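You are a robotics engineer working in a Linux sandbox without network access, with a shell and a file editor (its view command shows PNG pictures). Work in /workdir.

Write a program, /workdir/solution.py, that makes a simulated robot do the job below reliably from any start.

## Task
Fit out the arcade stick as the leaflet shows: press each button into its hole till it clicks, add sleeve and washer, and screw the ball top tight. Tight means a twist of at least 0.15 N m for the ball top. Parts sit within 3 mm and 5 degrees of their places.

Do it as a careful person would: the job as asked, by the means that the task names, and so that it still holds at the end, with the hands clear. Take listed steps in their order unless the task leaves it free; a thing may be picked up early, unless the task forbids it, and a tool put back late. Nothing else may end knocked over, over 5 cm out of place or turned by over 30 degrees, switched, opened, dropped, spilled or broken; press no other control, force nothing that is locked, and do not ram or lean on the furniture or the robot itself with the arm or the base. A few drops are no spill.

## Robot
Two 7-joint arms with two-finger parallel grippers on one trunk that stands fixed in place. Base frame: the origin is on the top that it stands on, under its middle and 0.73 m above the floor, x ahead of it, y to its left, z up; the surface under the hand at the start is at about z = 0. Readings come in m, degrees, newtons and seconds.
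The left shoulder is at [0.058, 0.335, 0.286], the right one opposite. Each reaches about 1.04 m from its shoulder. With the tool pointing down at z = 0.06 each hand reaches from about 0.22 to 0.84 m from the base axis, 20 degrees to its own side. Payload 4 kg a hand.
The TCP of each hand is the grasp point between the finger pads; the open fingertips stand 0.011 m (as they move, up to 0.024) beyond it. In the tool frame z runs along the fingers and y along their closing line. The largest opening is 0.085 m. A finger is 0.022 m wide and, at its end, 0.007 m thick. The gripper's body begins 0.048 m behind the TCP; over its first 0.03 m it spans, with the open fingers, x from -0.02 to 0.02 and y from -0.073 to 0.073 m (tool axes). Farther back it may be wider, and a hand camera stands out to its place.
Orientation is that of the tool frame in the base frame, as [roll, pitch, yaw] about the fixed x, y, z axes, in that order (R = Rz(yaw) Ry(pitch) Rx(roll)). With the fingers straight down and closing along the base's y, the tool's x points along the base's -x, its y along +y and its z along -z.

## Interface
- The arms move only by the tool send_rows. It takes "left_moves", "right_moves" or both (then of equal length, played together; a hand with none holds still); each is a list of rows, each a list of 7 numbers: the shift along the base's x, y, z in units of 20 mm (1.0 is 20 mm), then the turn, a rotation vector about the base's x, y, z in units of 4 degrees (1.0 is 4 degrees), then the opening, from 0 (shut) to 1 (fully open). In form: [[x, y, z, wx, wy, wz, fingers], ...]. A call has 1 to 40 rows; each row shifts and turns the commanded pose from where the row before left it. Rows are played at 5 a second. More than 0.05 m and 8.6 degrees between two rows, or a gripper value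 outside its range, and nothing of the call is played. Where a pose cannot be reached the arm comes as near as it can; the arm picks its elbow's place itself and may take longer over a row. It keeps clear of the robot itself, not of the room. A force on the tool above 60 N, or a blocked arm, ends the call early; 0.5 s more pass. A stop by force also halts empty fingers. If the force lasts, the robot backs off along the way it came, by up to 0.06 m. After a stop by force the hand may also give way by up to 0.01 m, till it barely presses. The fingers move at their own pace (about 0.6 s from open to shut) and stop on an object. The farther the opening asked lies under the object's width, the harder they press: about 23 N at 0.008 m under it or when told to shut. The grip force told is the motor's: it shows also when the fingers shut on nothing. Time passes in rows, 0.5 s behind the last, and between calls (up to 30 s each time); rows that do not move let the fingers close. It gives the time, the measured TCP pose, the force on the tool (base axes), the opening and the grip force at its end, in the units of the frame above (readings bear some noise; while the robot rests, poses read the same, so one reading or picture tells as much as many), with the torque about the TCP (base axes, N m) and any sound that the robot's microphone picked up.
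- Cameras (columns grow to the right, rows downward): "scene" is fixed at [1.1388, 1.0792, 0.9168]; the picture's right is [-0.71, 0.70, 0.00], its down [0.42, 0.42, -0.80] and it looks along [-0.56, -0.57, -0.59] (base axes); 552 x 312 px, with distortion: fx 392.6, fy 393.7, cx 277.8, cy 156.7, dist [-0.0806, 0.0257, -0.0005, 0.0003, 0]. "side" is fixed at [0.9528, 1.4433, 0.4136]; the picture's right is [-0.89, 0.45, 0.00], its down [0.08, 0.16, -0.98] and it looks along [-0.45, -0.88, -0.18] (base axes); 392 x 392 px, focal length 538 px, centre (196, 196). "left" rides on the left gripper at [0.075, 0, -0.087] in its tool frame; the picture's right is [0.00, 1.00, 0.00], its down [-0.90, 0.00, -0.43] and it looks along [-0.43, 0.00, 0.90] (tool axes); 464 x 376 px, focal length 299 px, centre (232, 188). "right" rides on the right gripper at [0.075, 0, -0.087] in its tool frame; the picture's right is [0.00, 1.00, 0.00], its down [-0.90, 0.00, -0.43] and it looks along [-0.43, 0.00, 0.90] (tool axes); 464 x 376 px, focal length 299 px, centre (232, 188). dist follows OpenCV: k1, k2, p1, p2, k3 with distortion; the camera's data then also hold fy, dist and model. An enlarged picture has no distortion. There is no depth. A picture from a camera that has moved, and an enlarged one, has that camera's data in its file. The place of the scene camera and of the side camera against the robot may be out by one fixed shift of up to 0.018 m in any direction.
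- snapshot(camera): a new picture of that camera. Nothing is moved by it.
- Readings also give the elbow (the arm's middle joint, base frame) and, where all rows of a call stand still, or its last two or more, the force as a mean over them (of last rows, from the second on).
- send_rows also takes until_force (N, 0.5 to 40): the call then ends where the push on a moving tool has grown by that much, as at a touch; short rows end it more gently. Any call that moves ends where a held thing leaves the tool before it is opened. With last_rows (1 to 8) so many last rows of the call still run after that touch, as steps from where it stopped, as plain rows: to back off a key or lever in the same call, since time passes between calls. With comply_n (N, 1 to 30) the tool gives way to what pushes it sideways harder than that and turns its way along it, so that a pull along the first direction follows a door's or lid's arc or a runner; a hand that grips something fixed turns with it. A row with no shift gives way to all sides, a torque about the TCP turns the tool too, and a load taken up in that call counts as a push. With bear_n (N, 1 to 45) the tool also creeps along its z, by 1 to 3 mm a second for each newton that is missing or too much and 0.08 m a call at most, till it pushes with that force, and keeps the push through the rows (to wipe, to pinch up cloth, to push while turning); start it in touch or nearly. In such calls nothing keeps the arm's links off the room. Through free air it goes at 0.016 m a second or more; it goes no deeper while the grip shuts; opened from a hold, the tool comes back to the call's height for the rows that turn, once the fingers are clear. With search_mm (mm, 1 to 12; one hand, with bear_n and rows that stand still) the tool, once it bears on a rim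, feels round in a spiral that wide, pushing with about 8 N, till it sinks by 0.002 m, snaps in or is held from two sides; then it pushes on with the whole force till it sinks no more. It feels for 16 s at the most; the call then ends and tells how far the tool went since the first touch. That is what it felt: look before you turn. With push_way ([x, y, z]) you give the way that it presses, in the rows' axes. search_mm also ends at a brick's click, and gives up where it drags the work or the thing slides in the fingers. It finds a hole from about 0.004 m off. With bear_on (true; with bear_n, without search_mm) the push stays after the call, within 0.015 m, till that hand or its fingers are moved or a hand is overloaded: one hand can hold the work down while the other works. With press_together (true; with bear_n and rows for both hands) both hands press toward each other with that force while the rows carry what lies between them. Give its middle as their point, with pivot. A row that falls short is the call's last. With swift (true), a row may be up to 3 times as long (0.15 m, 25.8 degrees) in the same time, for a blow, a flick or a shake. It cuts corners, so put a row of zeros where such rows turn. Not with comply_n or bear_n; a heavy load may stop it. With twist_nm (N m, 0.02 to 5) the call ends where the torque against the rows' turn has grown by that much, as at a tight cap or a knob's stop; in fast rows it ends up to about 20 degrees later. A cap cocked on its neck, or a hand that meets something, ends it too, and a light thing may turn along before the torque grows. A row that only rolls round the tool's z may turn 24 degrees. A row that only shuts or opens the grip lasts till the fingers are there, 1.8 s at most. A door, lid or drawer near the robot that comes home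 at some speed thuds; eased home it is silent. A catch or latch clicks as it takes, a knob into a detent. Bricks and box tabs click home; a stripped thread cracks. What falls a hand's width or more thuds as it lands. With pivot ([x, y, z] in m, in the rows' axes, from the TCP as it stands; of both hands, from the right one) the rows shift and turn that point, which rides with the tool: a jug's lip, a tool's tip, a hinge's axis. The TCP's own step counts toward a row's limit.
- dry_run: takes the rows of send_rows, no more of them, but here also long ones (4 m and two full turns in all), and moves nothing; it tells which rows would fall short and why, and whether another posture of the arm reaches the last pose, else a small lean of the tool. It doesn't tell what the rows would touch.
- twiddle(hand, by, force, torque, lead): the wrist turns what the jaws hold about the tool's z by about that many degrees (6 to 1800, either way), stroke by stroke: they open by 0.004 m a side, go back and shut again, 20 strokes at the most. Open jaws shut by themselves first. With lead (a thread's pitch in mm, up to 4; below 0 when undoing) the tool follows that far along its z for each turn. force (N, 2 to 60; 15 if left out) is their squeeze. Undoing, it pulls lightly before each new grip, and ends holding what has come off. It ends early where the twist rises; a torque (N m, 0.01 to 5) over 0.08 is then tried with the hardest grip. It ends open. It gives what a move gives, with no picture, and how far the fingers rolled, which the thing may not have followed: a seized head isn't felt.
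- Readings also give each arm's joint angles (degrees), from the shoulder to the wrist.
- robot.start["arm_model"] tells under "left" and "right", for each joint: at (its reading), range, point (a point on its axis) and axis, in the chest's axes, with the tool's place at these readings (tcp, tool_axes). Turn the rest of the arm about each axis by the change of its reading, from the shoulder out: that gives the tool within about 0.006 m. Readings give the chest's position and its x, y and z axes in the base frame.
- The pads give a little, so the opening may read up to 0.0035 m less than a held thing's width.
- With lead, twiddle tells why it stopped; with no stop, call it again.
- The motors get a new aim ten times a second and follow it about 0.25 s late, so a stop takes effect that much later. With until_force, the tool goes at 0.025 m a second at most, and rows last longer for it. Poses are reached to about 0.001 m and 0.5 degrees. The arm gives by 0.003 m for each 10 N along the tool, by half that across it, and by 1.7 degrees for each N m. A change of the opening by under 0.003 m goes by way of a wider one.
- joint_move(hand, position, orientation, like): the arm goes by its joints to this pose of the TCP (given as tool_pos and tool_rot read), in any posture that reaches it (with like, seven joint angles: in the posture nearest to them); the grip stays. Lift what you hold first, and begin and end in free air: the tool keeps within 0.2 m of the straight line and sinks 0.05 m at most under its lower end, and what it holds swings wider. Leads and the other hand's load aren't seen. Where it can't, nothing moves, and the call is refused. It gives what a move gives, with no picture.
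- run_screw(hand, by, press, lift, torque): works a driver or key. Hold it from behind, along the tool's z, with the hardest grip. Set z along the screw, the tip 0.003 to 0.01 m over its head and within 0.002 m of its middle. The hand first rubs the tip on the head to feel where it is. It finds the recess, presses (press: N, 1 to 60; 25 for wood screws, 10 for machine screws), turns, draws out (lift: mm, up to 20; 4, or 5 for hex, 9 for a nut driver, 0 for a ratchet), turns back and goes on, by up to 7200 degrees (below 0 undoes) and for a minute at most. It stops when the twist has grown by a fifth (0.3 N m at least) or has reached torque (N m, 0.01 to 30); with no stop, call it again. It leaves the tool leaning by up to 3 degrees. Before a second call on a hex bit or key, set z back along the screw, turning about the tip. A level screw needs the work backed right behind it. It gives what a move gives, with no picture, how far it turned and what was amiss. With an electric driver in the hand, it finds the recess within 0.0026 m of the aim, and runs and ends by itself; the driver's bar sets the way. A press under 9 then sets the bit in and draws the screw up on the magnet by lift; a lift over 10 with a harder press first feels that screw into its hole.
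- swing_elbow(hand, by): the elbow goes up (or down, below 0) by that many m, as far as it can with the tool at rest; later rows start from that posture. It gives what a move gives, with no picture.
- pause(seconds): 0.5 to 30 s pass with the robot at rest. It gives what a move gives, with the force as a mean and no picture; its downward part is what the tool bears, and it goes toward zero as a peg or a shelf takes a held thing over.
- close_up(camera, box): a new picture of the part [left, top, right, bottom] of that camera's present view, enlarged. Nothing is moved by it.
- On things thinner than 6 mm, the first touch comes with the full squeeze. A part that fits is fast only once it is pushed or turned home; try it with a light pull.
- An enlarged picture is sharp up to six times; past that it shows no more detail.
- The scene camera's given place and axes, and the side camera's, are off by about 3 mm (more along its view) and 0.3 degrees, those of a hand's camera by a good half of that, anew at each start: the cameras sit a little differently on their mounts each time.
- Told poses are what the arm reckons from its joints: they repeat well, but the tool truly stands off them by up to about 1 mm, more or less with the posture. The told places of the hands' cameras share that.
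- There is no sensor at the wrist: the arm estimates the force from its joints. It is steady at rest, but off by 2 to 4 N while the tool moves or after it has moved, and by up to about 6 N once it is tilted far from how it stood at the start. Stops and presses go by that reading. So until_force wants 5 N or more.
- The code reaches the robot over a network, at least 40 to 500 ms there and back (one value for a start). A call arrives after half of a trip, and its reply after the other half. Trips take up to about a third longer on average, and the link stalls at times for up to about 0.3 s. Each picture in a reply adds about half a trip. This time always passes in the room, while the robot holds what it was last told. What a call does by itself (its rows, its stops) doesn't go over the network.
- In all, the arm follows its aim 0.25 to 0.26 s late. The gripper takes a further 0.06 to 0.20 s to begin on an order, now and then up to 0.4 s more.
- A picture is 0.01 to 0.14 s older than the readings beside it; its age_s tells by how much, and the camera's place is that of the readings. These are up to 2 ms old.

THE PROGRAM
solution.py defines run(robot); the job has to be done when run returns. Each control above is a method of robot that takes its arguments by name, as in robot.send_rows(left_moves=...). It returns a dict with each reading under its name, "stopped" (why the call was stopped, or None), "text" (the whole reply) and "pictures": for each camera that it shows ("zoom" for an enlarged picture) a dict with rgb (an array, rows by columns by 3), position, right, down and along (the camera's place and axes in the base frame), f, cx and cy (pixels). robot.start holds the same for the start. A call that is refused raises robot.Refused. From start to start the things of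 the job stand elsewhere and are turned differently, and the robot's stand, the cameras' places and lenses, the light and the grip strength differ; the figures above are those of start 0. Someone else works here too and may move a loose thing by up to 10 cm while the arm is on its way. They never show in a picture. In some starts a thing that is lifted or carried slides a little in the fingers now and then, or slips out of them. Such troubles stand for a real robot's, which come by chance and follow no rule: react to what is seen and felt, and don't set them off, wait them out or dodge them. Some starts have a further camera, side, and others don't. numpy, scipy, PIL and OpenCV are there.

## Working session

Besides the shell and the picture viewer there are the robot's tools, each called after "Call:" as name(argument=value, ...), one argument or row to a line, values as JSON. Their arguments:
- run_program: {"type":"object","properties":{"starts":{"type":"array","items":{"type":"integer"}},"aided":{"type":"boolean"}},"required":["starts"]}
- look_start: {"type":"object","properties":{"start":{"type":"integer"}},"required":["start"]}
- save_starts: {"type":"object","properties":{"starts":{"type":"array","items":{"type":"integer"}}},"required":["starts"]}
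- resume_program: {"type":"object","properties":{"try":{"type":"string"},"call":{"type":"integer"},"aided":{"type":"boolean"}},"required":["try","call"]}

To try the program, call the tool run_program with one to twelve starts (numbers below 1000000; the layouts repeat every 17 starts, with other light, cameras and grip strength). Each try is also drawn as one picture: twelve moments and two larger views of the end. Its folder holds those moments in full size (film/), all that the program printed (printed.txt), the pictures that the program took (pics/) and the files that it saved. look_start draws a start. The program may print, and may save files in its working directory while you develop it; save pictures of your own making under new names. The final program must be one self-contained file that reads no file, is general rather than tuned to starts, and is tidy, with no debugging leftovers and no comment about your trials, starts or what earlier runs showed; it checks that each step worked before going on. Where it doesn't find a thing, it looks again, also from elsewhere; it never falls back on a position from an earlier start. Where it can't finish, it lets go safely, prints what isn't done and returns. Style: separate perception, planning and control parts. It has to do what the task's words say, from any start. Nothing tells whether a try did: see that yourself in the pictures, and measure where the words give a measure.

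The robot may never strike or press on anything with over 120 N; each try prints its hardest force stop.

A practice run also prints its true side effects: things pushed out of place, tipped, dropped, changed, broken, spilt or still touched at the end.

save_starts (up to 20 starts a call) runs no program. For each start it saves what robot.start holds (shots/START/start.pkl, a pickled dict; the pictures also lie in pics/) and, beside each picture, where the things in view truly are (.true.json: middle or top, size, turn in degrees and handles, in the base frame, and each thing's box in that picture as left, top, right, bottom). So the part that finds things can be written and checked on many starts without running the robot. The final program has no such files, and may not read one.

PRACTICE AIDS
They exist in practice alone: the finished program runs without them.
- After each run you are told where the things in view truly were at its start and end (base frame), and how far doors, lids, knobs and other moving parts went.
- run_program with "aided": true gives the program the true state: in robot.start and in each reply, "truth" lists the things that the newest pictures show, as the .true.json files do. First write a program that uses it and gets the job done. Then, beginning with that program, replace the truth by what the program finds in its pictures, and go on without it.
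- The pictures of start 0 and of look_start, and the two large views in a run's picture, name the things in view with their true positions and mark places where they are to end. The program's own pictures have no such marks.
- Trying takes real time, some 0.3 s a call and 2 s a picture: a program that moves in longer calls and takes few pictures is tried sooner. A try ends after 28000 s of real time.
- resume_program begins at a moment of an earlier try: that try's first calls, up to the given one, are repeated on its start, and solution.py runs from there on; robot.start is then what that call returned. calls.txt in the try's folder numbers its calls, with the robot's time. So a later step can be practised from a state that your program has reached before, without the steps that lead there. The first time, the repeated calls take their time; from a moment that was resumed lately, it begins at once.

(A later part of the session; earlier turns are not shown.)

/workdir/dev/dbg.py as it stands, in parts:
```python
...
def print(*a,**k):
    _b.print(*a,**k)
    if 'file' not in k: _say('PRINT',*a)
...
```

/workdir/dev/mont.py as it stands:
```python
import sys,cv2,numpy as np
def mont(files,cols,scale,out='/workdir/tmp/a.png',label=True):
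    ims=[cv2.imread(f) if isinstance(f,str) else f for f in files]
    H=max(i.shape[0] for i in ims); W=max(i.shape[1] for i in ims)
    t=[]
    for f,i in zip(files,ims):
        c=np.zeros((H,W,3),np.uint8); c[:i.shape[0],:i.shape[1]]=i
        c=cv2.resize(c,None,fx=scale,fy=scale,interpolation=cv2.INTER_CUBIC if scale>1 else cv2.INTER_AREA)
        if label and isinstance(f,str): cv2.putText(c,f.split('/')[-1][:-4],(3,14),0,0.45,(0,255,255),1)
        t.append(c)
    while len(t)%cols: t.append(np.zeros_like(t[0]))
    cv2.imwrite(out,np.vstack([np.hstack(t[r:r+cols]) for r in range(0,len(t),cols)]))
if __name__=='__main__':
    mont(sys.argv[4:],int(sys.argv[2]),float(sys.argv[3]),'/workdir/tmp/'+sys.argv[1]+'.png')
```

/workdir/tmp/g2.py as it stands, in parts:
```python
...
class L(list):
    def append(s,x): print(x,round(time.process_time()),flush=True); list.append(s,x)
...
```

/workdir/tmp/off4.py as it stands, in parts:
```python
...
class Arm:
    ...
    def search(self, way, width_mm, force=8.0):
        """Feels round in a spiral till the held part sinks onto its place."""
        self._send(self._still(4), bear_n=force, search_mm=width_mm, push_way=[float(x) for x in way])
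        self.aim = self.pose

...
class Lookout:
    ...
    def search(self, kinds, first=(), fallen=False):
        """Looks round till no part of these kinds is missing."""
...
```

```bash
cd /workdir && cat src/10_common.py | sed -n 1,330p
```

```text
"""Fit out the arcade stick: nine snap-in buttons, shaft sleeve, dust washer and ball top.

The file has five parts: what the things look like, perception, planning, control and the job.
Lengths are in metres, and angles in radians unless a name or a comment says degrees.
"""
import re
from dataclasses import dataclass, field, replace
from functools import cached_property

import cv2
import numpy as np
from scipy import ndimage
from scipy.signal import fftconvolve
from scipy.sparse.csgraph import dijkstra
from scipy.spatial.transform import Rotation

# ======================================================================================
# Geometry and the things of the job
# ======================================================================================

UP = np.array([0.0, 0.0, 1.0])


def unit(v):
    v = np.asarray(v, float)
    return v / np.maximum(np.linalg.norm(v, axis=-1, keepdims=True), 1e-12)


def length(v):
    return np.linalg.norm(v, axis=-1)


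def turn(rotvec):
    """Rotation matrices from rotation vectors."""
    return Rotation.from_rotvec(rotvec).as_matrix()


def spin(axis, angles):
    """Rotation matrices about one axis, for many angles."""
    k = np.cross(np.eye(3), axis)
    angles = np.asarray(angles, float)[..., None, None]
    return np.eye(3) + np.sin(angles) * k + (1 - np.cos(angles)) * (k @ k)


def rotvec_of(matrix):
    return Rotation.from_matrix(matrix).as_rotvec()


def angle_between(a, b):
    """In degrees."""
    return np.degrees(np.arccos(np.clip(np.sum(unit(a) * unit(b), -1), -1, 1)))


def frame_about(axis):
    """A rotation whose third column is the axis."""
    z = unit(axis)
    x = unit(np.cross([0.0, 1.0, 0.0] if abs(z[2]) > 0.7 else UP, z))
    return np.column_stack([x, np.cross(z, x), z])


def align(a, b):
    """The shortest rotation that takes direction a to direction b."""
    normal = np.cross(a, b)
    if length(normal) < 1e-9:
        normal = frame_about(a)[:, 0]
    return turn(unit(normal) * np.radians(angle_between(a, b)))


def direction(azimuth, tilt):
    """Unit vector that leans from the vertical by tilt toward azimuth (both in degrees)."""
    a, t = np.radians(azimuth), np.radians(tilt)
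    return np.array([np.cos(a) * np.sin(t), np.sin(a) * np.sin(t), np.cos(t)])


def table_grid(low, high, cell):
    x, y = np.meshgrid(np.arange(low[0], high[0], cell), np.arange(low[1], high[1], cell), indexing="ij")
    return np.stack([x, y, np.zeros_like(x)], -1)


@dataclass(frozen=True, eq=False)
class Pose:
    """A frame: its origin p and its axes R (columns)."""
    p: np.ndarray
    R: np.ndarray

    def to_world(self, points):
        return self.p + np.asarray(points) @ self.R.T

    def to_local(self, points):
        return (np.asarray(points) - self.p) @ self.R

    def shifted(self, by):
        return Pose(self.p + by, self.R)


class Shape:
    """A solid of revolution, given in mm. Heights run along its axis from the point where it is gripped."""

    def __init__(self, profile, rims, bite, rests, max_lean):
        self.profile = np.array(profile) / 1000             # corners (radius, height) from the bottom up
        self.rims = np.reshape(rims, (-1, 2)) / 1000        # the circles that show as edges
        self.bite = bite / 1000                             # how far the fingertips reach past the grip point
        self.rests = rests                                  # degrees from upright at which it stays lying
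        self.max_lean = max_lean                            # degrees that the tool may lean while fitting it
        self.radius = self.profile[:, 0].max()
        self.width = 2 * self.radius
        self.bottom, self.top = self.profile[[0, -1], 1]
        self.walls = [(a, b) for a, b in zip(self.profile, self.profile[1:]) if b[1] > a[1]]


def button_shape(flange):
    body, plunger = flange - 2.1, flange - 4.1
    foot = [(body - 2, -25.5), (body, -22.7)]
    collar = [(body, -1.5), (flange, -1.5), (flange, 1.4), (flange - 0.9, 2.3), (plunger + 0.3, 2.3)]
    cap = [(plunger, 5.1), (plunger - 1.1, 5.9)]
    return Shape(foot + collar + [(plunger, 2.3)] + cap, rims=foot + collar + cap, bite=4.5, rests=(0, 86), max_lean=30)


BIG_BUTTON, START_BUTTON = button_shape(16.5), button_shape(13.5)
SLEEVE = Shape([(6.55, -25), (6.55, 6.3), (5.85, 7)], rims=[(4.8, -25), (6.55, -25), (6.55, 6.3), (5.85, 7), (4.8, 7)],
               bite=6, rests=(0, 90), max_lean=50)
WASHER = Shape([(19, -1), (19, 1)], rims=[(19, -1), (19, 1), (7.2, 1)], bite=6, rests=(0,), max_lean=20)
BALL = Shape([(17.5, -16.5), (17.5, 17.5)], rims=[], bite=9, rests=(0, 65, 90), max_lean=0)
SHAPES = dict(red=BIG_BUTTON, yellow=BIG_BUTTON, green=BIG_BUTTON, blue=BIG_BUTTON, white=BIG_BUTTON,
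              start=START_BUTTON, sleeve=SLEEVE, washer=WASHER, ball=BALL)

MAT_THICKNESS = 0.006
CASE_HALF = np.array([0.145, 0.098])
CASE_HEIGHT = 0.052
PANEL_HEIGHT = MAT_THICKNESS + CASE_HEIGHT
STUD_TOP = 0.035    # over the panel

# The printed rings on the panel (x, y, radius), in the case's frame, which has z = 0 on the panel.
RINGS = np.array([[-82, 0, 29.6], [-34, 70, 15.05],
                  [-2, 14, 17.75], [34, 28, 17.75], [70, 28, 17.75], [106, 22, 17.75],
                  [-2, -25, 17.75], [34, -11, 17.75], [70, -11, 17.75], [106, -17, 17.75]]) / 1000
STICK = 0

# The leaflet's steps in order: the kind of part, its ring, and the height of its grip point when home.
STEPS = (("start", 1, 0.002),
         ("red", 2, 0.002), ("yellow", 3, 0.002), ("green", 4, 0.002), ("blue", 5, 0.002),
         ("white", 6, 0.002), ("blue", 7, 0.002), ("red", 8, 0.002), ("yellow", 9, 0.002),
         ("sleeve", STICK, 0.019), ("washer", STICK, 0.001), ("ball", STICK, 0.0425))

# The leaflet's frame lies in the middle of its lower edge, x along that edge and y toward the wall.
LEAFLET_HALF_WIDTH = 0.21
LEAFLET_TOP = np.array([0.0, 0.159, 0.265])
# Its drawings: left, right, bottom and top in mm from the lower left corner, and how dark each is.
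LEAFLET_DRAWINGS = ((34, 116, 192, 241, 1), (153, 272, 179, 215, 0.6), (300, 387, 192, 241, 0.5),
                    (32, 118, 103, 152, 0.5), (176, 274, 90, 147, 0.6), (310, 410, 90, 147, 0.6),
                    (39, 135, 6, 49, 0.6), (149, 253, 15, 78, 1), (290, 389, 5, 72, 1))


@dataclass(eq=False)
class Part:
    kind: str
    centre: np.ndarray      # the grip point
    axis: np.ndarray
    score: float = 0.0      # the share of its edges that were found in the picture
    shown: float = 0.0      # mm of its edges that the picture should show

    def evidence(self, charge=0.3):
        """The length of edge that was found, less a charge on all that was looked for."""
        return self.shown * (self.score - charge)

    def turned_to(self, axis):
        """The same part, turned about its middle."""
        return Part(self.kind, self.middle - axis * (self.shape.bottom + self.shape.top) / 2, axis, self.score)

    def flipped(self):
        return self.turned_to(-self.axis)

    @property
    def shape(self):
        return SHAPES[self.kind]

    @cached_property
    def frame(self):
        return Pose(self.centre, frame_about(self.axis))

    @property
    def middle(self):
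        return self.centre + self.axis * (self.shape.bottom + self.shape.top) / 2

    @property
    def tilt(self):
        return angle_between(self.axis, UP)

    def overhang(self, way):
        """How far it stands out from its grip point in a direction."""
        if self.shape is BALL:
            return BALL.radius
        along = self.axis @ way
        return (self.shape.profile @ [np.sqrt(max(1 - along ** 2, 0)), along]).max()

    @property
    def lowest(self):
        """Height of its lowest point."""
        return self.centre[2] - self.overhang(-UP)

    @property
    def span(self):
        """Its extent along y, which for a held part is the fingers' closing line."""
        return self.overhang([0, 1, 0]) + self.overhang([0, -1, 0])

    def in_frame(self, pose):
        return Part(self.kind, pose.to_local(self.centre), self.axis @ pose.R, self.score)

    def out_of_frame(self, pose):
        return Part(self.kind, pose.to_world(self.centre), pose.R @ self.axis, self.score)


CELL = 0.004
TABLE = table_grid((-0.4, -0.8), (1.2, 1.2), CELL) + MAT_THICKNESS * UP


class Heap:
    """The cloth on the table, mapped on the grid TABLE. It hides table behind it, so one look at bare table counts."""
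    HEIGHT = 0.11
    AREAS = (0.004, 0.06)       # the least and the most that it may cover, in square metres

    def __init__(self):
        self.covered, self.bare = np.zeros((2, *TABLE.shape[:2]), bool)
        self.outside = np.ones(TABLE.shape[:2], np.float32)

    def add(self, covered, bare):
        self.covered, self.bare = self.covered | covered, self.bare | bare
        heap = ndimage.binary_opening(ndimage.binary_fill_holes(self.covered & ~self.bare), iterations=2)
        if heap.sum() * CELL ** 2 > self.AREAS[0]:
            cells = ndimage.distance_transform_edt(~heap) - ndimage.distance_transform_edt(heap)
            self.outside = (CELL * cells).astype(np.float32)

    def distance(self, points):
        """A rough distance to the heap, which is taken to rise steeply from a low rim."""
        outside = sample(self.outside, (points - TABLE[0, 0])[..., 1::-1] / CELL)
        return np.maximum(0.45 * np.maximum(points[..., 2] - 0.02, 0) + 0.9 * outside, points[..., 2] - self.HEIGHT)


@dataclass
class World:
    """What is known about the table. Perception fills it in and planning reads it."""
    case: Pose = None
    leaflet: Pose = None
    loose: list = field(default_factory=list)       # parts, in the base frame
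    fitted: list = field(default_factory=list)      # parts, in the case's frame
    cloth: Heap = field(default_factory=Heap)
    level: list = field(default_factory=list)       # spots seen to be bare and level
    table: list = field(default_factory=list)       # spots where things have stood, so there is table there
    doubts: list = field(default_factory=list)      # points where a part was seen that could not be taken

    @property
    def parts(self):
        return self.loose + [part.out_of_frame(self.case) for part in self.fitted]

    def loose_ones(self, kind):
        return [part for part in self.loose if part.kind == kind]

    def missing(self, kind):
        return sum(step[0] == kind for step in STEPS) - sum(part.kind == kind for part in self.loose + self.fitted)

    def replace(self, old, new):
        self.loose[self.loose.index(old)] = new
        return new

    def home(self, step, height=None):
        """Where the part of this step belongs, or its pose with the grip point at another height over the panel."""
        kind, ring, seated = step
        return Part(kind, np.r_[RINGS[ring, :2], seated if height is None else height], UP).out_of_frame(self.case)

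    def floor_under(self, part):
        if self.over_case(part.centre):
            return self.case.to_world(self.case.to_local(part.centre) * [1, 1, 0])[2]
        return MAT_THICKNESS if part.lowest > MAT_THICKNESS / 2 else 0.0

    def over_case(self, points, border=0.0):
        if self.case is None:
            return np.zeros(np.shape(points)[:-1], bool)
        return (np.abs(self.case.to_local(points)[..., :2]) < CASE_HALF + border).all(-1)


# The gripper, in the tool frame.
FULL_GAP = 0.0852
FINGER_HALF_WIDTH = 0.011
CAMERA_PLACE = np.array([0.075, 0.0, -0.087])
CAMERA_AXES = np.array([[0.0, 1.0, 0.0], [-0.9021, 0.0, -0.4316], [-0.4316, 0.0, 0.9021]])


def tip_reach(gap):
    """How far the fingertips stand beyond the TCP; the fingers swing on parallel links."""
    return np.sqrt(0.05715 ** 2 - (gap / 2 - 0.0049) ** 2) - 0.03274


def finger_boxes(gap):
    """Lower and upper corners of boxes that make up the two fingers."""
    y, z, w = gap / 2, tip_reach(gap), FINGER_HALF_WIDTH
    one = np.array([[[-w, y, z - 0.038], [w, y + 0.007, z]],
                    [[-w, y + 0.007, z - 0.04], [w, y + 0.0135, z - 0.006]],
                    [[-0.019, max(y - 0.012, min(y, 0.007)), z - 0.075], [0.019, y + 0.032, z - 0.04]]])
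    other = one.copy()
    other[:, :, 1] = -one[:, ::-1, 1]
    return np.concatenate([one, other])
```

```bash
cd /workdir && cat > dev/slides.py <<'EOF'
import re,sys,glob,numpy as np
for d in sorted(glob.glob('runs/'+sys.argv[1]+'_start*')):
    out=[]; t=0; tp=0
    for l in open(d+'/calls.log'):
        m=re.search(r' t ([\d.]+) real',l)
        if m: t=float(m[1])
        if '>> pick' in l: first=True; tp=t
        m=re.search(r'held (\w+) \[([^]]*)\] ax \[([^]]*)\].*-> \w+ \[([^]]*)\] ax \[([^]]*)\]',l)
        if m:
            a,b,c,e=[np.array(m[i].split(),float) for i in (2,3,4,5)]
            ang=np.degrees(np.arccos(np.clip(b@e/np.linalg.norm(b)/np.linalg.norm(e),-1,1)))
            if np.linalg.norm(a-c)>(3.5 if first else 2.0) or ang>(8 if first else 3): out.append('%s%s %s %.0f°'%('*'*first,m[1],(c-a).round(1),ang))
            first=False
        if 'slipped' in l: out.append('SLIP %s +%.0fs'%(l.split('(')[1].split(')')[0],t-tp))
    print(d[-3:],out)
EOF
python3 dev/slides.py 022; for r in 019 020 018 017 016; do python3 dev/slides.py $r 2>/dev/null; done; ls runs | tr '\n' ' '
```

```text
100 []
101 []
102 ['start [ 3.2 -0.2 -3.2] 3°', 'start [-1.7  0.5  1.4] 6°', 'start [-1.5 -0.3  2. ] 4°', 'blue [ 1.  -0.1  2.4] 0°', 'SLIP red +12s', 'red [ 1.1  0.  -1.7] 1°', 'sleeve [-1.4  0.8 -0.3] 4°']
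103 ['SLIP yellow +18s', 'sleeve [-1.5  0.1 -1.5] 2°', '*washer [-1.4  1.  -2.4] 10°', 'SLIP washer +28s', 'ball [ 4.3 -0.4 -2.6] 0°', 'SLIP ball +16s', '*ball [ 1.6  0.8 -3.5] 0°']
104 []
105 ['red [-1.5  0.4  1.3] 0°', 'SLIP washer +18s', 'SLIP washer +16s']
106 []
107 ['*yellow [ 2.  -0.3 -4.5] 13°', 'ball [ 1.6 -0.2 -1.6] 0°']
108 ['SLIP blue +18s', '*ball [ 0.7 -0.9 -3.8] 0°']
109 ['white [-1.1 -1.9 -0.3] 0°', 'ball [-1.8  0.   1.7] 0°']
112 ['blue [0.7 0.7 1.8] 0°', 'SLIP washer +17s', '*washer [-4.9 -0.   0.9] 1°']
113 ['SLIP start +18s', 'SLIP yellow +17s', 'SLIP white +14s']
rt5 []
rt7 []
rt8 []
rt9 []
t22 []
t36 []
rt5 []
rt7 ['*washer [-2.6 -0.7 -1.2] 9°']
rt8 []
rt9 []
t38 ['SLIP start +0s', 'SLIP start +0s', 'SLIP red +0s', 'SLIP yellow +0s', 'SLIP green +0s', 'green [ 0.8  0.3 -1.2] 3°', 'SLIP blue +0s', 'SLIP white +0s', 'SLIP blue +0s', 'SLIP red +0s', 'SLIP yellow +0s', 'SLIP sleeve +0s', 'sleeve [-2.3 -0.5 -0.7] 1°', 'SLIP washer +0s', 'SLIP ball +0s']
t42 ['SLIP start +0s', 'SLIP red +0s', 'SLIP yellow +0s', 'SLIP green +0s', 'SLIP blue +0s', 'SLIP white +0s', '*blue [ 2.   0.8 -0.7] 9°', 'blue [2.  0.9 0.1] 8°', 'SLIP blue +0s', 'blue [ 1.  -0.2 -3.2] 3°', 'SLIP red +0s', 'SLIP yellow +0s', 'SLIP sleeve +0s', 'sleeve [0.1 0.  0.9] 7°', 'SLIP washer +0s', 'SLIP ball +0s']
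t43 ['SLIP start +0s', 'start [ 0.6  1.4 -1.5] 3°', 'SLIP red +0s', 'SLIP yellow +0s', 'yellow [-2.6  0.3 -5.4] 25°', 'SLIP green +0s', 'SLIP blue +0s', 'SLIP white +0s', 'SLIP blue +0s', 'SLIP red +0s', 'SLIP yellow +0s', 'SLIP sleeve +0s', 'SLIP washer +0s', 'SLIP ball +0s', 'ball [ 1.5  0.9 -1.4] 0°', '*ball [ 3.  -1.3 -1.8] 0°']
t44 ['SLIP start +0s', 'SLIP red +0s', 'SLIP yellow +0s', 'SLIP green +0s', 'SLIP blue +0s', 'SLIP white +0s']
t47 ['SLIP start +0s', 'SLIP start +0s', '*start [0.9 0.4 1.8] 10°', '*start [ 0.6 -2.5  2.7] 7°', 'SLIP red +0s', 'SLIP yellow +0s', 'SLIP green +0s', 'green [-0.7 -1.1  1.5] 6°', 'SLIP blue +0s', 'SLIP white +0s', 'SLIP white +0s', 'SLIP blue +0s', 'SLIP red +0s', '*red [-3.6 -0.4 -4.8] 1°', 'SLIP yellow +0s', 'SLIP yellow +0s', 'SLIP sleeve +0s', 'SLIP washer +0s', 'SLIP ball +0s']
t49 ['SLIP start +0s', '*start [ 4.5 -0.1 -3. ] 0°', 'start [-2.1 -1.6  1.2] 0°', 'SLIP red +0s', 'SLIP yellow +0s', 'SLIP green +0s', 'SLIP blue +0s', 'SLIP white +0s', 'SLIP blue +0s', 'SLIP red +0s', 'SLIP yellow +0s', 'SLIP sleeve +0s', 'SLIP washer +0s', 'SLIP ball +0s']
t50 ['SLIP start +0s', 'start [-1.   0.9  2.5] 1°', 'SLIP red +0s', 'SLIP yellow +0s', 'SLIP yellow +0s', 'SLIP green +0s', 'SLIP blue +0s', 'SLIP white +0s', 'white [-0.3  0.1 -2.5] 25°', 'SLIP blue +0s', '*blue [ 4.2 -0.6 -3.1] 3°', 'blue [0.1 0.2 0.3] 5°', 'blue [ 0.  -0.2 -0.4] 5°', 'blue [-0.3 -0.2 -0.8] 6°', 'blue [-0.8 -0.1 -1.3] 6°', 'blue [ 2.3  0.8 -2.5] 4°', 'blue [-4.7 -1.3 -5.7] 7°', 'blue [ 1.7  0.2 -2.2] 2°', 'blue [ 0.2 -0.1 -1.5] 4°', 'blue [ 0.3  0.  -3.8] 4°', 'blue [-0.2  0.  -2.3] 1°', 'blue [-3.  -0.4 -7.2] 3°', 'blue [ 2.5  0.7 -2.9] 4°', 'blue [ 0.4  0.1 -2.2] 4°', 'blue [ 0.2  0.3 -2.8] 3°', 'blue [-2.  -0.4 -9. ] 7°', 'blue [ 1.4  0.1 -0.6] 5°', 'blue [ 0.3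  0.5 -2.6] 4°', 'blue [ 0.4 -0.2 -3.1] 1°', 'blue [-2.5 -0.8 -8.7] 2°', 'blue [ 2.   0.6 -1.9] 3°', 'blue [ 0.2  0.1 -2.3] 3°', 'blue [ 0.7 -0.1 -2.7] 3°', 'blue [-0.1 -0.2 -2.1] 1°', 'blue [ 0.  -0.1 -1.7] 4°', 'blue [-2.7 -0.5 -9.2] 4°', 'blue [ 2.8  0.6 -3. ] 2°', 'blue [ 0.4  0.1 -2.3] 3°', 'blue [-0.3  0.1 -2.3] 2°', 'blue [-3.3 -0.6 -7.9] 3°', 'blue [ 2.9  0.6 -3.6] 3°', 'blue [2.7 0.8 2.9] 3°', 'SLIP red +0s', 'SLIP sleeve +0s', '*sleeve [-3.5 -0.2 -0.8] 1°', 'SLIP washer +0s', 'SLIP ball +0s']
t51 ['SLIP start +0s', 'start [-2.   0.3 -2.5] 7°', '*start [-3.9  0.8 -1.4] 4°', 'SLIP red +0s', 'SLIP yellow +0s', 'SLIP green +0s', 'SLIP blue +0s', 'blue [ 1.  -0.4 -8.9] 8°', 'blue [-8.5 -0.1  1.2] 36°', 'blue [-1.4 -0.1  1.7] 2°', 'blue [-2.  -0.1 -0.2] 0°', 'SLIP white +0s', 'SLIP blue +0s', 'SLIP red +0s', 'SLIP yellow +0s', 'SLIP sleeve +0s', 'SLIP washer +0s', 'SLIP ball +0s']
t35 []
t36 []
t37 ['SLIP white +0s']
t40 []
t45 ['SLIP start +0s', 'SLIP yellow +0s', 'blue [1.7 1.2 2.3] 1°', 'yellow [ 0.4 -0.2 -1.1] 4°', 'yellow [ 0.3 -1.2  2.4] 1°', 'SLIP ball +0s']
t46 ['SLIP yellow +0s', '*yellow [ 3.9 -0.5  3. ] 5°']
t18 ['sleeve [0.1 2.1 0.1] 1°']
rt7 ['*ball [-3.  -0.2  2.6] 0°']
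002_start7 003_start7 004_start7 005_start7 006_start7 007_start4 007_start9 009_start17 009_start18 009_start22 009_start27 009_start28 009_start31 010_start8 011_start14 011_start5 011_start7 011_start8 012_start5 013_start5 014_start5 015_start18 015_start22 015_start7 016_start18 016_start7 017_start35 017_start36 017_start37 017_start40 017_start45 017_start46 018_start38 018_start42 018_start43 018_start44 018_start47 018_start49 018_start50 018_start51 019_start5 019_start7 019_start8 019_start9 020_start22 020_start36 020_start5 020_start7 020_start8 020_start9 021_start36 021_start38 021_start5 021_start50 021_start7 021_start9 022_start100 022_start101 022_start102 022_start103 022_start104 022_start105 022_start106 022_start107 022_start108 022_start109 022_start112 022_start113 
```

```bash
cd /workdir && sed -n 738,846p runs/022_start112/calls.log | cut -c1-200 | grep -v "close_up\|snapshot\|plan_pick.*\[\] cpu" | sed 's/real [0-9]* //; s/ q \[[^]]*\]//' | head -75
```

```text
   # >> attempt ('washer', 0, 0.001)
   # >> approach  ('washer', 0, 0.001)
   # plan_pick washer [394.9 300.   12.6] ax [0. 0. 1.] tilt 0.0 sc 0.78 lean<= 20 -> ('cost 2.0 clear 5.8', 'lean', 0, 'low', np.True_) cpu 0.4
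483 joint_move l t 816.8 [0.3944, 0.2993, 0.1308] [179.9, 0.1, -110.0] F [0.8, 0.1, 0.6] gap 0.0179  
484 send_rows l t 818.0 [0.3944, 0.2997, 0.1306] [179.9, 0.0, -109.9] F [0.8, 0.1, 0.7] gap 0.0179  
485 send_rows l t 819.7 [0.3944, 0.2997, 0.1306] [179.9, 0.0, -109.9] F [0.4, 0.1, 0.8] gap 0.0547  
   # identify washer [395. 300.  13.] -> washer [395.  302.9  15.9] ax [-0.005  0.004  1.   ] tilt 0.4 sc 0.81 
   # plan_pick washer [395.  302.9  15.9] ax [0. 0. 1.] tilt 0.0 sc 0.81 lean<= 20 -> ('cost 1.3 clear 6.4', 'lean', 0, 'low', np.False_) cpu 0.4
488 joint_move l t 823.4 [0.3952, 0.3026, 0.1306] [179.9, 0.0, -109.9] F [-0.1, -0.5, 0.1] gap 0.0547  
489 send_rows l t 824.5 [0.3952, 0.3025, 0.1306] [179.9, 0.0, -109.9] F [-0.3, -0.4, -0.1] gap 0.0547  
   # >> pick  
490 send_rows l t 826.1 [0.3952, 0.3025, 0.1306] [179.9, 0.0, -109.9] F [0.0, -0.5, -0.3] gap 0.0488  
491 send_rows l t 830.8 [0.3949, 0.3026, 0.0344] [179.9, 0.0, -110.0] F [0.4, -0.2, 0.0] gap 0.0488 {'until_force': 7.0} 
492 send_rows l t 832.4 [0.3948, 0.303, 0.0312] [179.9, 0.0, -109.9] F [-0.3, 0.9, -0.1] gap 0.0488 {'until_force': 6.0} 
493 send_rows l t 834.1 [0.3949, 0.303, 0.0313] [179.9, 0.0, -109.9] F [0.0, 1.1, 0.0] gap 0.0387  
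494 send_rows l t 837.6 [0.3949, 0.303, 0.1295] [179.9, 0.0, -109.9] F [1.9, 0.6, -1.4] gap 0.0387  
   # held washer [ 0.   0.  16.6] ax [ 0.  0. -1.] tilt 180.0 sc 0.00 -> washer [-0.2  0.4 15. ] ax [ 0.003 -0.056 -0.998] tilt 176.8 sc 0.76 
   # >> carry ('washer', 0, 0.001)
496 send_rows l t 839.3 [0.3944, 0.3029, 0.1405] [179.9, 0.0, -109.9] F [0.4, 0.9, 0.0] gap 0.0387  
497 joint_move l t 841.5 [0.3568, 0.411, 0.1722] [178.5, 2.4, -71.5] F [0.9, -0.8, 1.2] gap 0.0  heard: thud / stopped (left hand): the held thing left the 
   # PRINT Step 11 (washer): the part slipped out of the fingers.
   # >> attempt ('washer', 0, 0.001)
   # >> search  
498 joint_move l t 844.6 [0.3241, 0.4114, 0.2494] [-179.9, -25.8, 0.1] F [0.0, -0.2, -0.3] gap 0.0  
499 send_rows l t 845.7 [0.3242, 0.4114, 0.2492] [-179.9, -25.7, -0.1] F [0.3, -0.3, 0.1] gap 0.0  
500 send_rows l t 847.7 [0.3242, 0.4114, 0.2492] [-179.9, -25.7, -0.1] F [0.4, -0.4, 0.5] gap 0.0848  
   # identify washer [383. 337.   9.] -> washer [383.9 336.2   5.1] ax [-0.014  0.036  0.999] tilt 2.2 sc 0.84 
   # >> approach  ('washer', 0, 0.001)
   # plan_pick washer [383.9 336.2   7. ] ax [0. 0. 1.] tilt 0.0 sc 0.84 lean<= 20 -> ('cost 1.9 clear 5.7', 'lean', 19, 'low', True) cpu 0.6
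503 joint_move l t 853.7 [0.3842, 0.336, 0.1313] [-180.0, 19.0, 40.1] F [-1.3, -0.5, 0.8] gap 0.0848  
504 send_rows l t 854.9 [0.3841, 0.3361, 0.1315] [-180.0, 19.0, 40.0] F [-1.1, -1.0, 0.3] gap 0.0848  
   # identify washer [384. 336.   7.] -> washer [384.4 336.6   7.1] ax [0.002 0.002 1.   ] tilt 0.2 sc 0.87 
   # identify white [397. 306.  20.] -> None 
   # identify sleeve [403. 319.  20.] -> None 
   # plan_pick washer [384.4 336.6   7.1] ax [0. 0. 1.] tilt 0.0 sc 0.87 lean<= 20 -> ('cost 1.5 clear 5.7', 'lean', 19, 'low', True) cpu 0.5
509 joint_move l t 860.9 [0.3841, 0.3368, 0.1311] [-179.9, 19.0, 60.0] F [-0.1, -0.1, -1.6] gap 0.0848  
510 send_rows l t 862.1 [0.3842, 0.3365, 0.1311] [-179.9, 19.0, 59.9] F [-0.3, 0.4, -1.1] gap 0.0848  
   # >> pick  
511 send_rows l t 863.8 [0.3842, 0.3366, 0.131] [-179.9, 19.0, 59.9] F [-0.4, 0.5, -1.0] gap 0.0488  
512 send_rows l t 868.5 [0.3842, 0.3365, 0.0355] [-179.8, 19.0, 60.4] F [0.1, 1.6, 0.6] gap 0.0488 {'until_force': 7.0} 
513 send_rows l t 870.9 [0.3847, 0.3363, 0.0327] [179.8, 19.1, 60.1] F [-0.7, 0.7, 0.5] gap 0.0488 {'until_force': 6.0} stopped in row 8 (left hand): TOUCH
514 send_rows l t 872.0 [0.3848, 0.3365, 0.0326] [179.8, 19.1, 60.1] F [-0.9, 1.4, 2.1] gap 0.0488  
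515 send_rows l t 879.4 [0.3866, 0.3371, 0.0339] [179.5, 19.2, 60.4] F [5.7, 2.7, 2.7] gap 0.0333  
516 send_rows l t 881.4 [0.3862, 0.3373, 0.034] [179.4, 19.2, 60.4] F [2.3, 2.0, -3.9] gap 0.0488  
517 send_rows l t 884.1 [0.3839, 0.3363, 0.1315] [179.9, 18.9, 60.0] F [0.1, 1.1, -2.2] gap 0.0488  
   # PRINT Step 11 (washer): the fingers did not close on the part.
   # >> attempt ('washer', 0, 0.001)
   # >> approach  ('washer', 0, 0.001)
   # plan_pick washer [384.4 336.6   7.1] ax [0. 0. 1.] tilt 0.0 sc 0.87 lean<= 20 -> ('cost 1.6 clear 5.7', 'lean', 19, 'low', True) cpu 0.5
518 joint_move l t 886.6 [0.3838, 0.3364, 0.1316] [-180.0, 19.0, 80.2] F [-1.4, 2.2, -1.5] gap 0.0488  
519 send_rows l t 887.8 [0.3839, 0.3365, 0.1315] [-180.0, 19.0, 80.0] F [-1.0, 2.4, -2.0] gap 0.0488  
520 send_rows l t 889.3 [0.3839, 0.3365, 0.1314] [-179.9, 19.0, 80.0] F [-0.5, 2.3, -1.9] gap 0.0547  
   # identify washer [384. 337.   7.] -> washer [384.3 336.4   6.6] ax [0.002 0.006 1.   ] tilt 0.4 sc 0.81 
   # identify white [395. 307.  20.] -> None 
   # plan_pick washer [384.3 336.4   7. ] ax [0. 0. 1.] tilt 0.0 sc 0.81 lean<= 20 -> ('cost 1.5 clear 5.7', 'lean', 19, 'low', True) cpu 0.5
524 joint_move l t 894.1 [0.3848, 0.3364, 0.1316] [180.0, 18.9, 69.9] F [0.1, 3.2, -2.2] gap 0.0547  
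525 send_rows l t 895.2 [0.3846, 0.3364, 0.1315] [180.0, 18.9, 70.0] F [-0.2, 2.7, -2.3] gap 0.0547  
   # >> pick  
526 send_rows l t 896.8 [0.3846, 0.3364, 0.1315] [180.0, 18.9, 70.0] F [-0.2, 2.7, -2.2] gap 0.0488  
527 send_rows l t 901.5 [0.3838, 0.3364, 0.0331] [-180.0, 18.9, 70.1] F [3.3, 0.7, -0.3] gap 0.0488 {'until_force': 7.0} 
528 send_rows l t 903.8 [0.3842, 0.3358, 0.0297] [-180.0, 18.9, 70.0] F [2.7, 0.0, 0.1] gap 0.0488 {'until_force': 6.0} stopped in row 8 (left hand): TOUCH
529 send_rows l t 904.9 [0.3842, 0.3358, 0.0296] [-180.0, 18.9, 70.0] F [2.4, 0.4, 2.2] gap 0.0488  
530 send_rows l t 918.9 [0.3863, 0.3368, 0.0311] [179.9, 18.7, 70.0] F [1.0, 0.4, 7.3] gap 0.036  
531 send_rows l t 925.0 [0.3843, 0.3363, 0.1297] [-180.0, 18.8, 70.0] F [-0.1, -0.6, -2.3] gap 0.036  
   # held washer [ 8.   0.  22.9] ax [-0.326  0.    -0.946] tilt 161.0 sc 0.00 -> washer [ 3.1 -0.  23.8] ax [-0.335  0.007 -0.942] tilt 160.4 sc 0.82 
   # >> carry ('washer', 0, 0.001)
533 send_rows l t 927.0 [0.3841, 0.3363, 0.149] [-180.0, 18.8, 70.0] F [0.9, -1.0, -1.4] gap 0.036  
534 joint_move l t 929.6 [0.2194, 0.5611, 0.1802] [179.8, 19.6, 104.5] F [0.0, 2.0, 0.6] gap 0.036  
535 joint_move l t 930.9 [0.2196, 0.5614, 0.1509] [179.7, 19.7, 104.7] F [-0.1, -0.7, -0.8] gap 0.036  
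536 send_rows l t 932.0 [0.2196, 0.5611, 0.1501] [179.7, 19.7, 104.6] F [0.1, -0.4, -0.3] gap 0.036  
   # held washer [ 3.1 -0.  23.8] ax [-0.335  0.007 -0.942] tilt 160.4 sc 0.82 -> washer [ 3.4  0.4 23.3] ax [-0.334  0.008 -0.942] tilt 160.5 sc 0.83 
   # case [302.1 568.8  58.6] [-0.12  0.    8.73] moved [0.  0.3 0.1] share 0.99
   # >> insert ('washer', 0, 0.001)
539 send_rows l t 934.4 [0.2194, 0.5606, 0.123] [179.7, 19.7, 104.6] F [-0.4, 0.4, -0.3] gap 0.036  
   # held washer [ 3.4  0.4 23.3] ax [-0.334  0.008 -0.942] tilt 160.5 sc 0.83 -> washer [ 3.2  0.5 23.5] ax [-0.334  0.009 -0.943] tilt 160.5 sc 0.85 
```

```bash
cd /workdir && ls runs/022_start105 | grep -E "p(457|459|460|502|503|504|507|525|529|540|543|546|561|633|636|637)\." ; python3 dev/mont.py a 3 1 runs/022_start105/p{457,460,503,507,529,540,543,561,633}.png; sed -n 1,400p src/24_parts.py
```

```text
p457.png
p460.png
p503.png
p504.png
p507.png
p525.png
p529.png
p540.png
p543.png
p546.png
p561.png
p633.png
p636.png
p637.png
# Hues from and to, in degrees, and the least saturation.
HUES = dict(red=(-14, 12, 0.5), ball=(-14, 12, 0.5), start=(13, 27, 0.68), yellow=(35, 66, 0.55),
            green=(100, 170, 0.25), blue=(195, 255, 0.25))
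CLOTH_HUE = (23, 37, 0.62)


def hsv(rgb):
    return cv2.split(cv2.cvtColor(np.asarray(rgb, np.float32) + 3, cv2.COLOR_RGB2HSV))


def ramp(value, zero, one):
    return np.clip((value - zero) / (one - zero), 0, 1)


def hue_map(rgb, low, high, least):
    hue, saturation, _ = hsv(rgb)
    return ((hue - low) % 360 < high - low) * ramp(saturation, least - 0.06, least + 0.06)


def colour_maps(view, pixel):
    """For each kind, how well each pixel has its colour and stands out, from 0 to 1; pixel is a pixel's width."""
    rgb = cv2.GaussianBlur(view.rgb, (0, 0), 0.7)
    small = cv2.resize(rgb, None, fx=pixel / 0.003, fy=pixel / 0.003, interpolation=cv2.INTER_AREA)
    usual = cv2.medianBlur(np.pad(small.astype(np.uint8), ((13, 13), (13, 13), (0, 0)), "reflect"), 27)
    usual = cv2.resize(usual[13:-13, 13:-13], tuple(view.size)).astype(np.float32)
    unusual = ramp(np.abs(np.log((rgb + 10) / (usual + 10))).max(2), 0.1, 0.3)
    maps = {kind: hue_map(rgb, *hues) * unusual for kind, hues in HUES.items()}
    (_, saturation, value), (_, usual_saturation, usual_value) = hsv(rgb), hsv(usual)
    pale = np.maximum(ramp(saturation / (usual_saturation + 0.01), 0.85, 0.6) * ramp(value / usual_value, 0.55, 0.9),
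                      ramp(rgb.min(2) / usual_value, 1.3, 1.8))
    dark = ramp(value / usual_value, 0.7, 0.3) * ramp(saturation - usual_saturation, 0.35, 0.0)
    blue, usual_blue = (np.log((image[..., 2] + 10) / (image[..., 0] + 10)) for image in (rgb, usual))
    grey_on_blue = (ramp(usual_blue - blue, 0.08, 0.25) * ramp(usual_blue, 0.0, 0.12) * ramp(saturation, 0.36, 0.24)
                    * ramp(value / usual_value, 1.9, 1.3))
    black = np.maximum(dark, grey_on_blue)
    return dict(maps, white=pale, sleeve=black, washer=black)


def spot_parts(view, height):
    """For each kind, the places at about this height where the picture has a blob of its colour, the best first."""
    pixel = view.pixel_width(view.on_plane(view.centre, height * UP))
    if not 0 < pixel < 0.004:
        return {}
    ring = circle(np.zeros(3), UP, 0.03, 0.015)[0][:, :2] / pixel
    spots = {}
    for kind, colour in colour_maps(view, pixel).items():
        size = 0.5 * SHAPES[kind].radius / pixel
        blobs = cv2.GaussianBlur(colour * view.open_pixels, (0, 0), size)
        peaks = np.argwhere((blobs == ndimage.maximum_filter(blobs, int(3 * size))) & (blobs > 0.2))[:, ::-1]
        around = np.sort(sample(cv2.GaussianBlur(colour, (0, 0), size), peaks[:, None] + ring), 1)[:, -5:].mean(1)
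        strength = sample(blobs, peaks) - around
        order = [k for k in np.argsort(-strength) if strength[k] > 0.17 and view.inside(peaks[k], 0.012 / pixel)]
        spots[kind] = [p for p in view.on_plane(peaks[order], height * UP) if 0.1 < view.depth(p) < 0.7]
    return spots


def edge_field(rgb):
    """Complex numbers whose size tells how sure an edge is there, and whose angle is twice that of its normal."""
    gx, gy = colour_slopes(rgb, 0.7)
    slope = gx + 1j * gy
    return ndimage.gaussian_filter(np.sum(slope ** 2, 2) / (np.sum(np.abs(slope) ** 2, 2) + 0.04 ** 2), 1.0)


def spot_washers(view, world):
    """Places on the table or the panel where the picture shows both rims of a washer, the best first."""
    middle = view.on_plane(view.centre, np.zeros(3))
    grid = table_grid(middle - 0.32, middle + 0.32, 0.001)
    grid[..., 2] = np.where(world.over_case(grid), PANEL_HEIGHT, MAT_THICKNESS) + 0.003
    edges = edge_field(sample(view.rgb, view.project(grid))) * view.read(np.ones_like(view.open_pixels), grid)
    offsets = np.arange(-22, 23) + 1j * np.arange(-22, 23)[:, None]

    def round_edges(radius, width=1.0):
        band = np.exp(-((np.abs(offsets) - radius) / width) ** 2)
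        return fftconvolve(edges, band / band.sum() * np.exp(-2j * np.angle(offsets)), "same").real

    outer, inner = 1000 * WASHER.rims[1:, 0]
    share = np.minimum(round_edges(outer), round_edges(inner)) - np.maximum(round_edges((outer + inner) / 2, 2.0), 0)
    peaks = (share == ndimage.maximum_filter(share, 15)) & (share > 0.26)
    return list(grid[peaks][np.argsort(-share[peaks])])


def usual_axes(shape):
    """The ways in which a part rests on a flat floor: upright, leaning on an edge, lying or on its head."""
    axes = [UP]
    if shape is not BALL:
        axes += [direction(azimuth, 17) for azimuth in range(0, 360, 30)]
    if shape not in (BALL, WASHER):
        axes += [direction(azimuth, shape.rests[-1]) for azimuth in range(0, 360, 8)] + [-UP]
    return axes


# The ways in which a part may be propped up by something else or be caught in a hole.
ODD_AXES = [direction(azimuth, tilt) for tilt in (32, 48, 66, 106, 128, 152) for azimuth in range(0, 360, 15)]


def resting_guesses(view, kind, axes, near, floor):
    """Parts with these axes that rest on the floor and show where the point near does."""
    guesses = []
    for axis in axes:
        part = Part(kind, np.zeros(3), axis)
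        middle = view.on_plane(view.project(near), (floor + part.middle[2] - part.lowest) * UP)
        guesses.append(Part(kind, middle - part.middle, axis))
    return guesses


def search_part(view, guesses, reach, colour):
    """Slides each guess across the picture by up to reach; gives those that fit best, the best first."""
    pixel = view.pixel_width(guesses[0].middle)
    shrink = min(1.0, pixel / 0.0005)
    rgb, colour = (cv2.resize(x, None, fx=shrink, fy=shrink, interpolation=cv2.INTER_AREA) for x in (view.rgb, colour))
    edges, half = edge_field(rgb), int(reach * shrink / pixel)

    def patches(image, pixels):
        u, v = np.clip((pixels + 0.5) * shrink, 0, np.array(image.shape[::-1]) - 1).astype(int).T
        return np.lib.stride_tricks.sliding_window_view(np.pad(image, half), (2 * half + 1,) * 2)[v, u]

    found = []
    for guess in guesses:
        points, tangents = outline(guess, view, 0.002)
        if len(points) < 12:
            continue
        pixels = across_edges(view, points, tangents, np.array([0, 0.001]))[1]
        weights = shown_length(view, points, tangents)
        wanted = weights * (unit(pixels[:, 1] - pixels[:, 0]) @ [1, -1j]) ** 2
        match = np.tensordot(wanted, patches(edges, pixels[:, 0]), 1).real / np.sqrt(weights.sum())
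        match += 2 * patches(colour, view.project(0.85 * points[::5] + 0.15 * guess.middle)).mean(0)
        row, column = np.unravel_index(match.argmax(), match.shape)
        there = view.project(guess.centre) + (np.array([column, row]) - half) / shrink
        found.append((match.max(), Part(guess.kind, view.on_plane(there, guess.centre, view.axes[2]), guess.axis)))
    return [part for _, part in sorted(found, key=lambda pair: -pair[0])]


def colour_share(view, part, colour):
    """How much of a part's face in the picture has its colour."""
    points = outline(part, view, 0.002)[0]
    if len(points) < 12:
        return 0.0
    face = np.zeros(colour.shape, np.uint8)
    cv2.fillConvexPoly(face, cv2.convexHull(view.project(points).astype(np.int32)), 1)
    return np.average(colour, weights=face * view.open_pixels + 1e-9)


def match_part(view, guesses, reach, least=0.42, merit=Part.evidence, slack=0.006):
    """The part near one of the guesses whose edges the picture bears out best, if at least by that share."""
    if not view.inside(view.project(guesses[0].middle), -50) or not 0.04 < view.depth(guesses[0].middle) < 0.8:
        return None
    kind = guesses[0].kind
    ranked = search_part(view, guesses, reach, colour_maps(view, view.pixel_width(guesses[0].middle))[kind])
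    tries = [p for p in ranked if p.tilt < 45][:3] + [p for p in ranked if p.tilt >= 45][:4]
    tries += [p for p in ranked if p.tilt < 1 and p not in tries]
    parts = [refine_part([view], p, slack=slack) for p in tries]
    return max([p for p in parts if p.score > least], key=merit, default=None)


def looks_right(view, part, is_expected):
    """Whether a match has the colour of its kind. Gloss may turn black to grey, so a washer is told by its hole."""
    maps = colour_maps(view, view.pixel_width(part.middle))
    has_colour = colour_share(view, part, maps[part.kind]) > 0.25
    if part.kind in HUES:
        return has_colour
    is_plain = colour_share(view, part, np.max([maps[kind] for kind in ("red", "green", "blue", "yellow")], 0)) < 0.3
    if part.shape is WASHER:
        radius, height = WASHER.rims[-1]
        hole = circle(part.centre + height * part.axis, part.axis, radius, 0.001)
        _, misses, trust = edge_misses(view, *hole, 0.001)
        return is_plain and part.tilt < 38 and np.mean(trust * (np.abs(misses) < 0.0005)) > 0.4
    return has_colour and is_plain or part.shape is SLEEVE and is_expected and part.score > 0.6


def identify_part(view, kind, near, floor, hint=None, fallen=False):
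    """The part that a close-up shows at a blob of the kind's colour, or None.

    hint is a pose to try as well. A part that may have fallen is also tried in odd attitudes, and partly sunk.
    """
    kinds = next((pair for pair in (("red", "ball"), ("sleeve", "washer")) if kind in pair), (kind,))
    least = 0.42 if kind in HUES else 0.52
    parts = [match_part(view, resting_guesses(view, k, usual_axes(SHAPES[k]), near, floor), 0.016, least)
             for k in kinds]
    parts += [match_part(view, [hint], 0.008, least)] if hint else []
    if fallen and kind not in ("ball", "washer") and not any(p and p.score > 0.68 for p in parts):
        view.hidden_below = floor - 0.002
        parts += [match_part(view, resting_guesses(view, kind, ODD_AXES + [UP], near, floor - sunk), 0.016, 0.58)
                  for sunk in (0.0, 0.015)]
    return max([p for p in parts if p and looks_right(view, p, hint and hint.kind == p.kind)],
               key=lambda p: p.evidence(0.5), default=None)


def match_held(view, held):
    """Where the part sits in the fingers, in the tool frame, or None. It may have slid or swung between the pads."""
    guesses = [Part(held.kind, held.centre, turn([0, np.radians(swing), 0]) @ held.axis).out_of_frame(view.tool)
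               for swing in ((0,) if held.shape is BALL else (0, 7, -7, 15, -15, 25, -25, 36, -36))]
    part = match_part(view, guesses, 0.008, 0.42 if held.kind in HUES else 0.5,
                      lambda p: p.evidence() * (1 - 0.01 * angle_between(p.axis, guesses[0].axis)),
                      0.0015 if held.shape is SLEEVE else 0.006)
    return part and part.in_frame(view.tool)


def find_hole(view, ball):
    """The ball's axis, if its dark threaded hole shows in the picture, else None."""
    to_eye = unit(view.eye - ball.centre)
    tilts, azimuths = np.meshgrid(np.arange(1, 73, 1.5), np.arange(0, 360, 2))
    ways = direction(azimuths.ravel(), tilts.ravel()).T @ frame_about(to_eye).T
    across = unit(np.cross(ways, to_eye))
    red = cv2.GaussianBlur(view.rgb[..., 0], (0, 0), 1.0) + 8

    def redness(degrees):
        angles = np.linspace(0, 2 * np.pi, 10, endpoint=False)[:, None, None]
        out = np.cos(angles) * across + np.sin(angles) * np.cross(ways, across)
        points = ball.centre + BALL.radius * (0.94 * ways + np.sin(np.radians(degrees)) * out)
        return np.sort(sample(red, view.project(points)), 0)

    darkness = np.log(redness(14)[1] / np.maximum(redness(6)[-2], redness(2)[-1]))
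    darkness *= view.sees(ball.centre + BALL.radius * ways, 0.004)
    if darkness.max() < 0.45:
        return None
    close = (darkness > 0.8 * darkness.max()) & (angle_between(ways, ways[darkness.argmax()]) < 10)
    return -unit(ways[close].mean(0))
```

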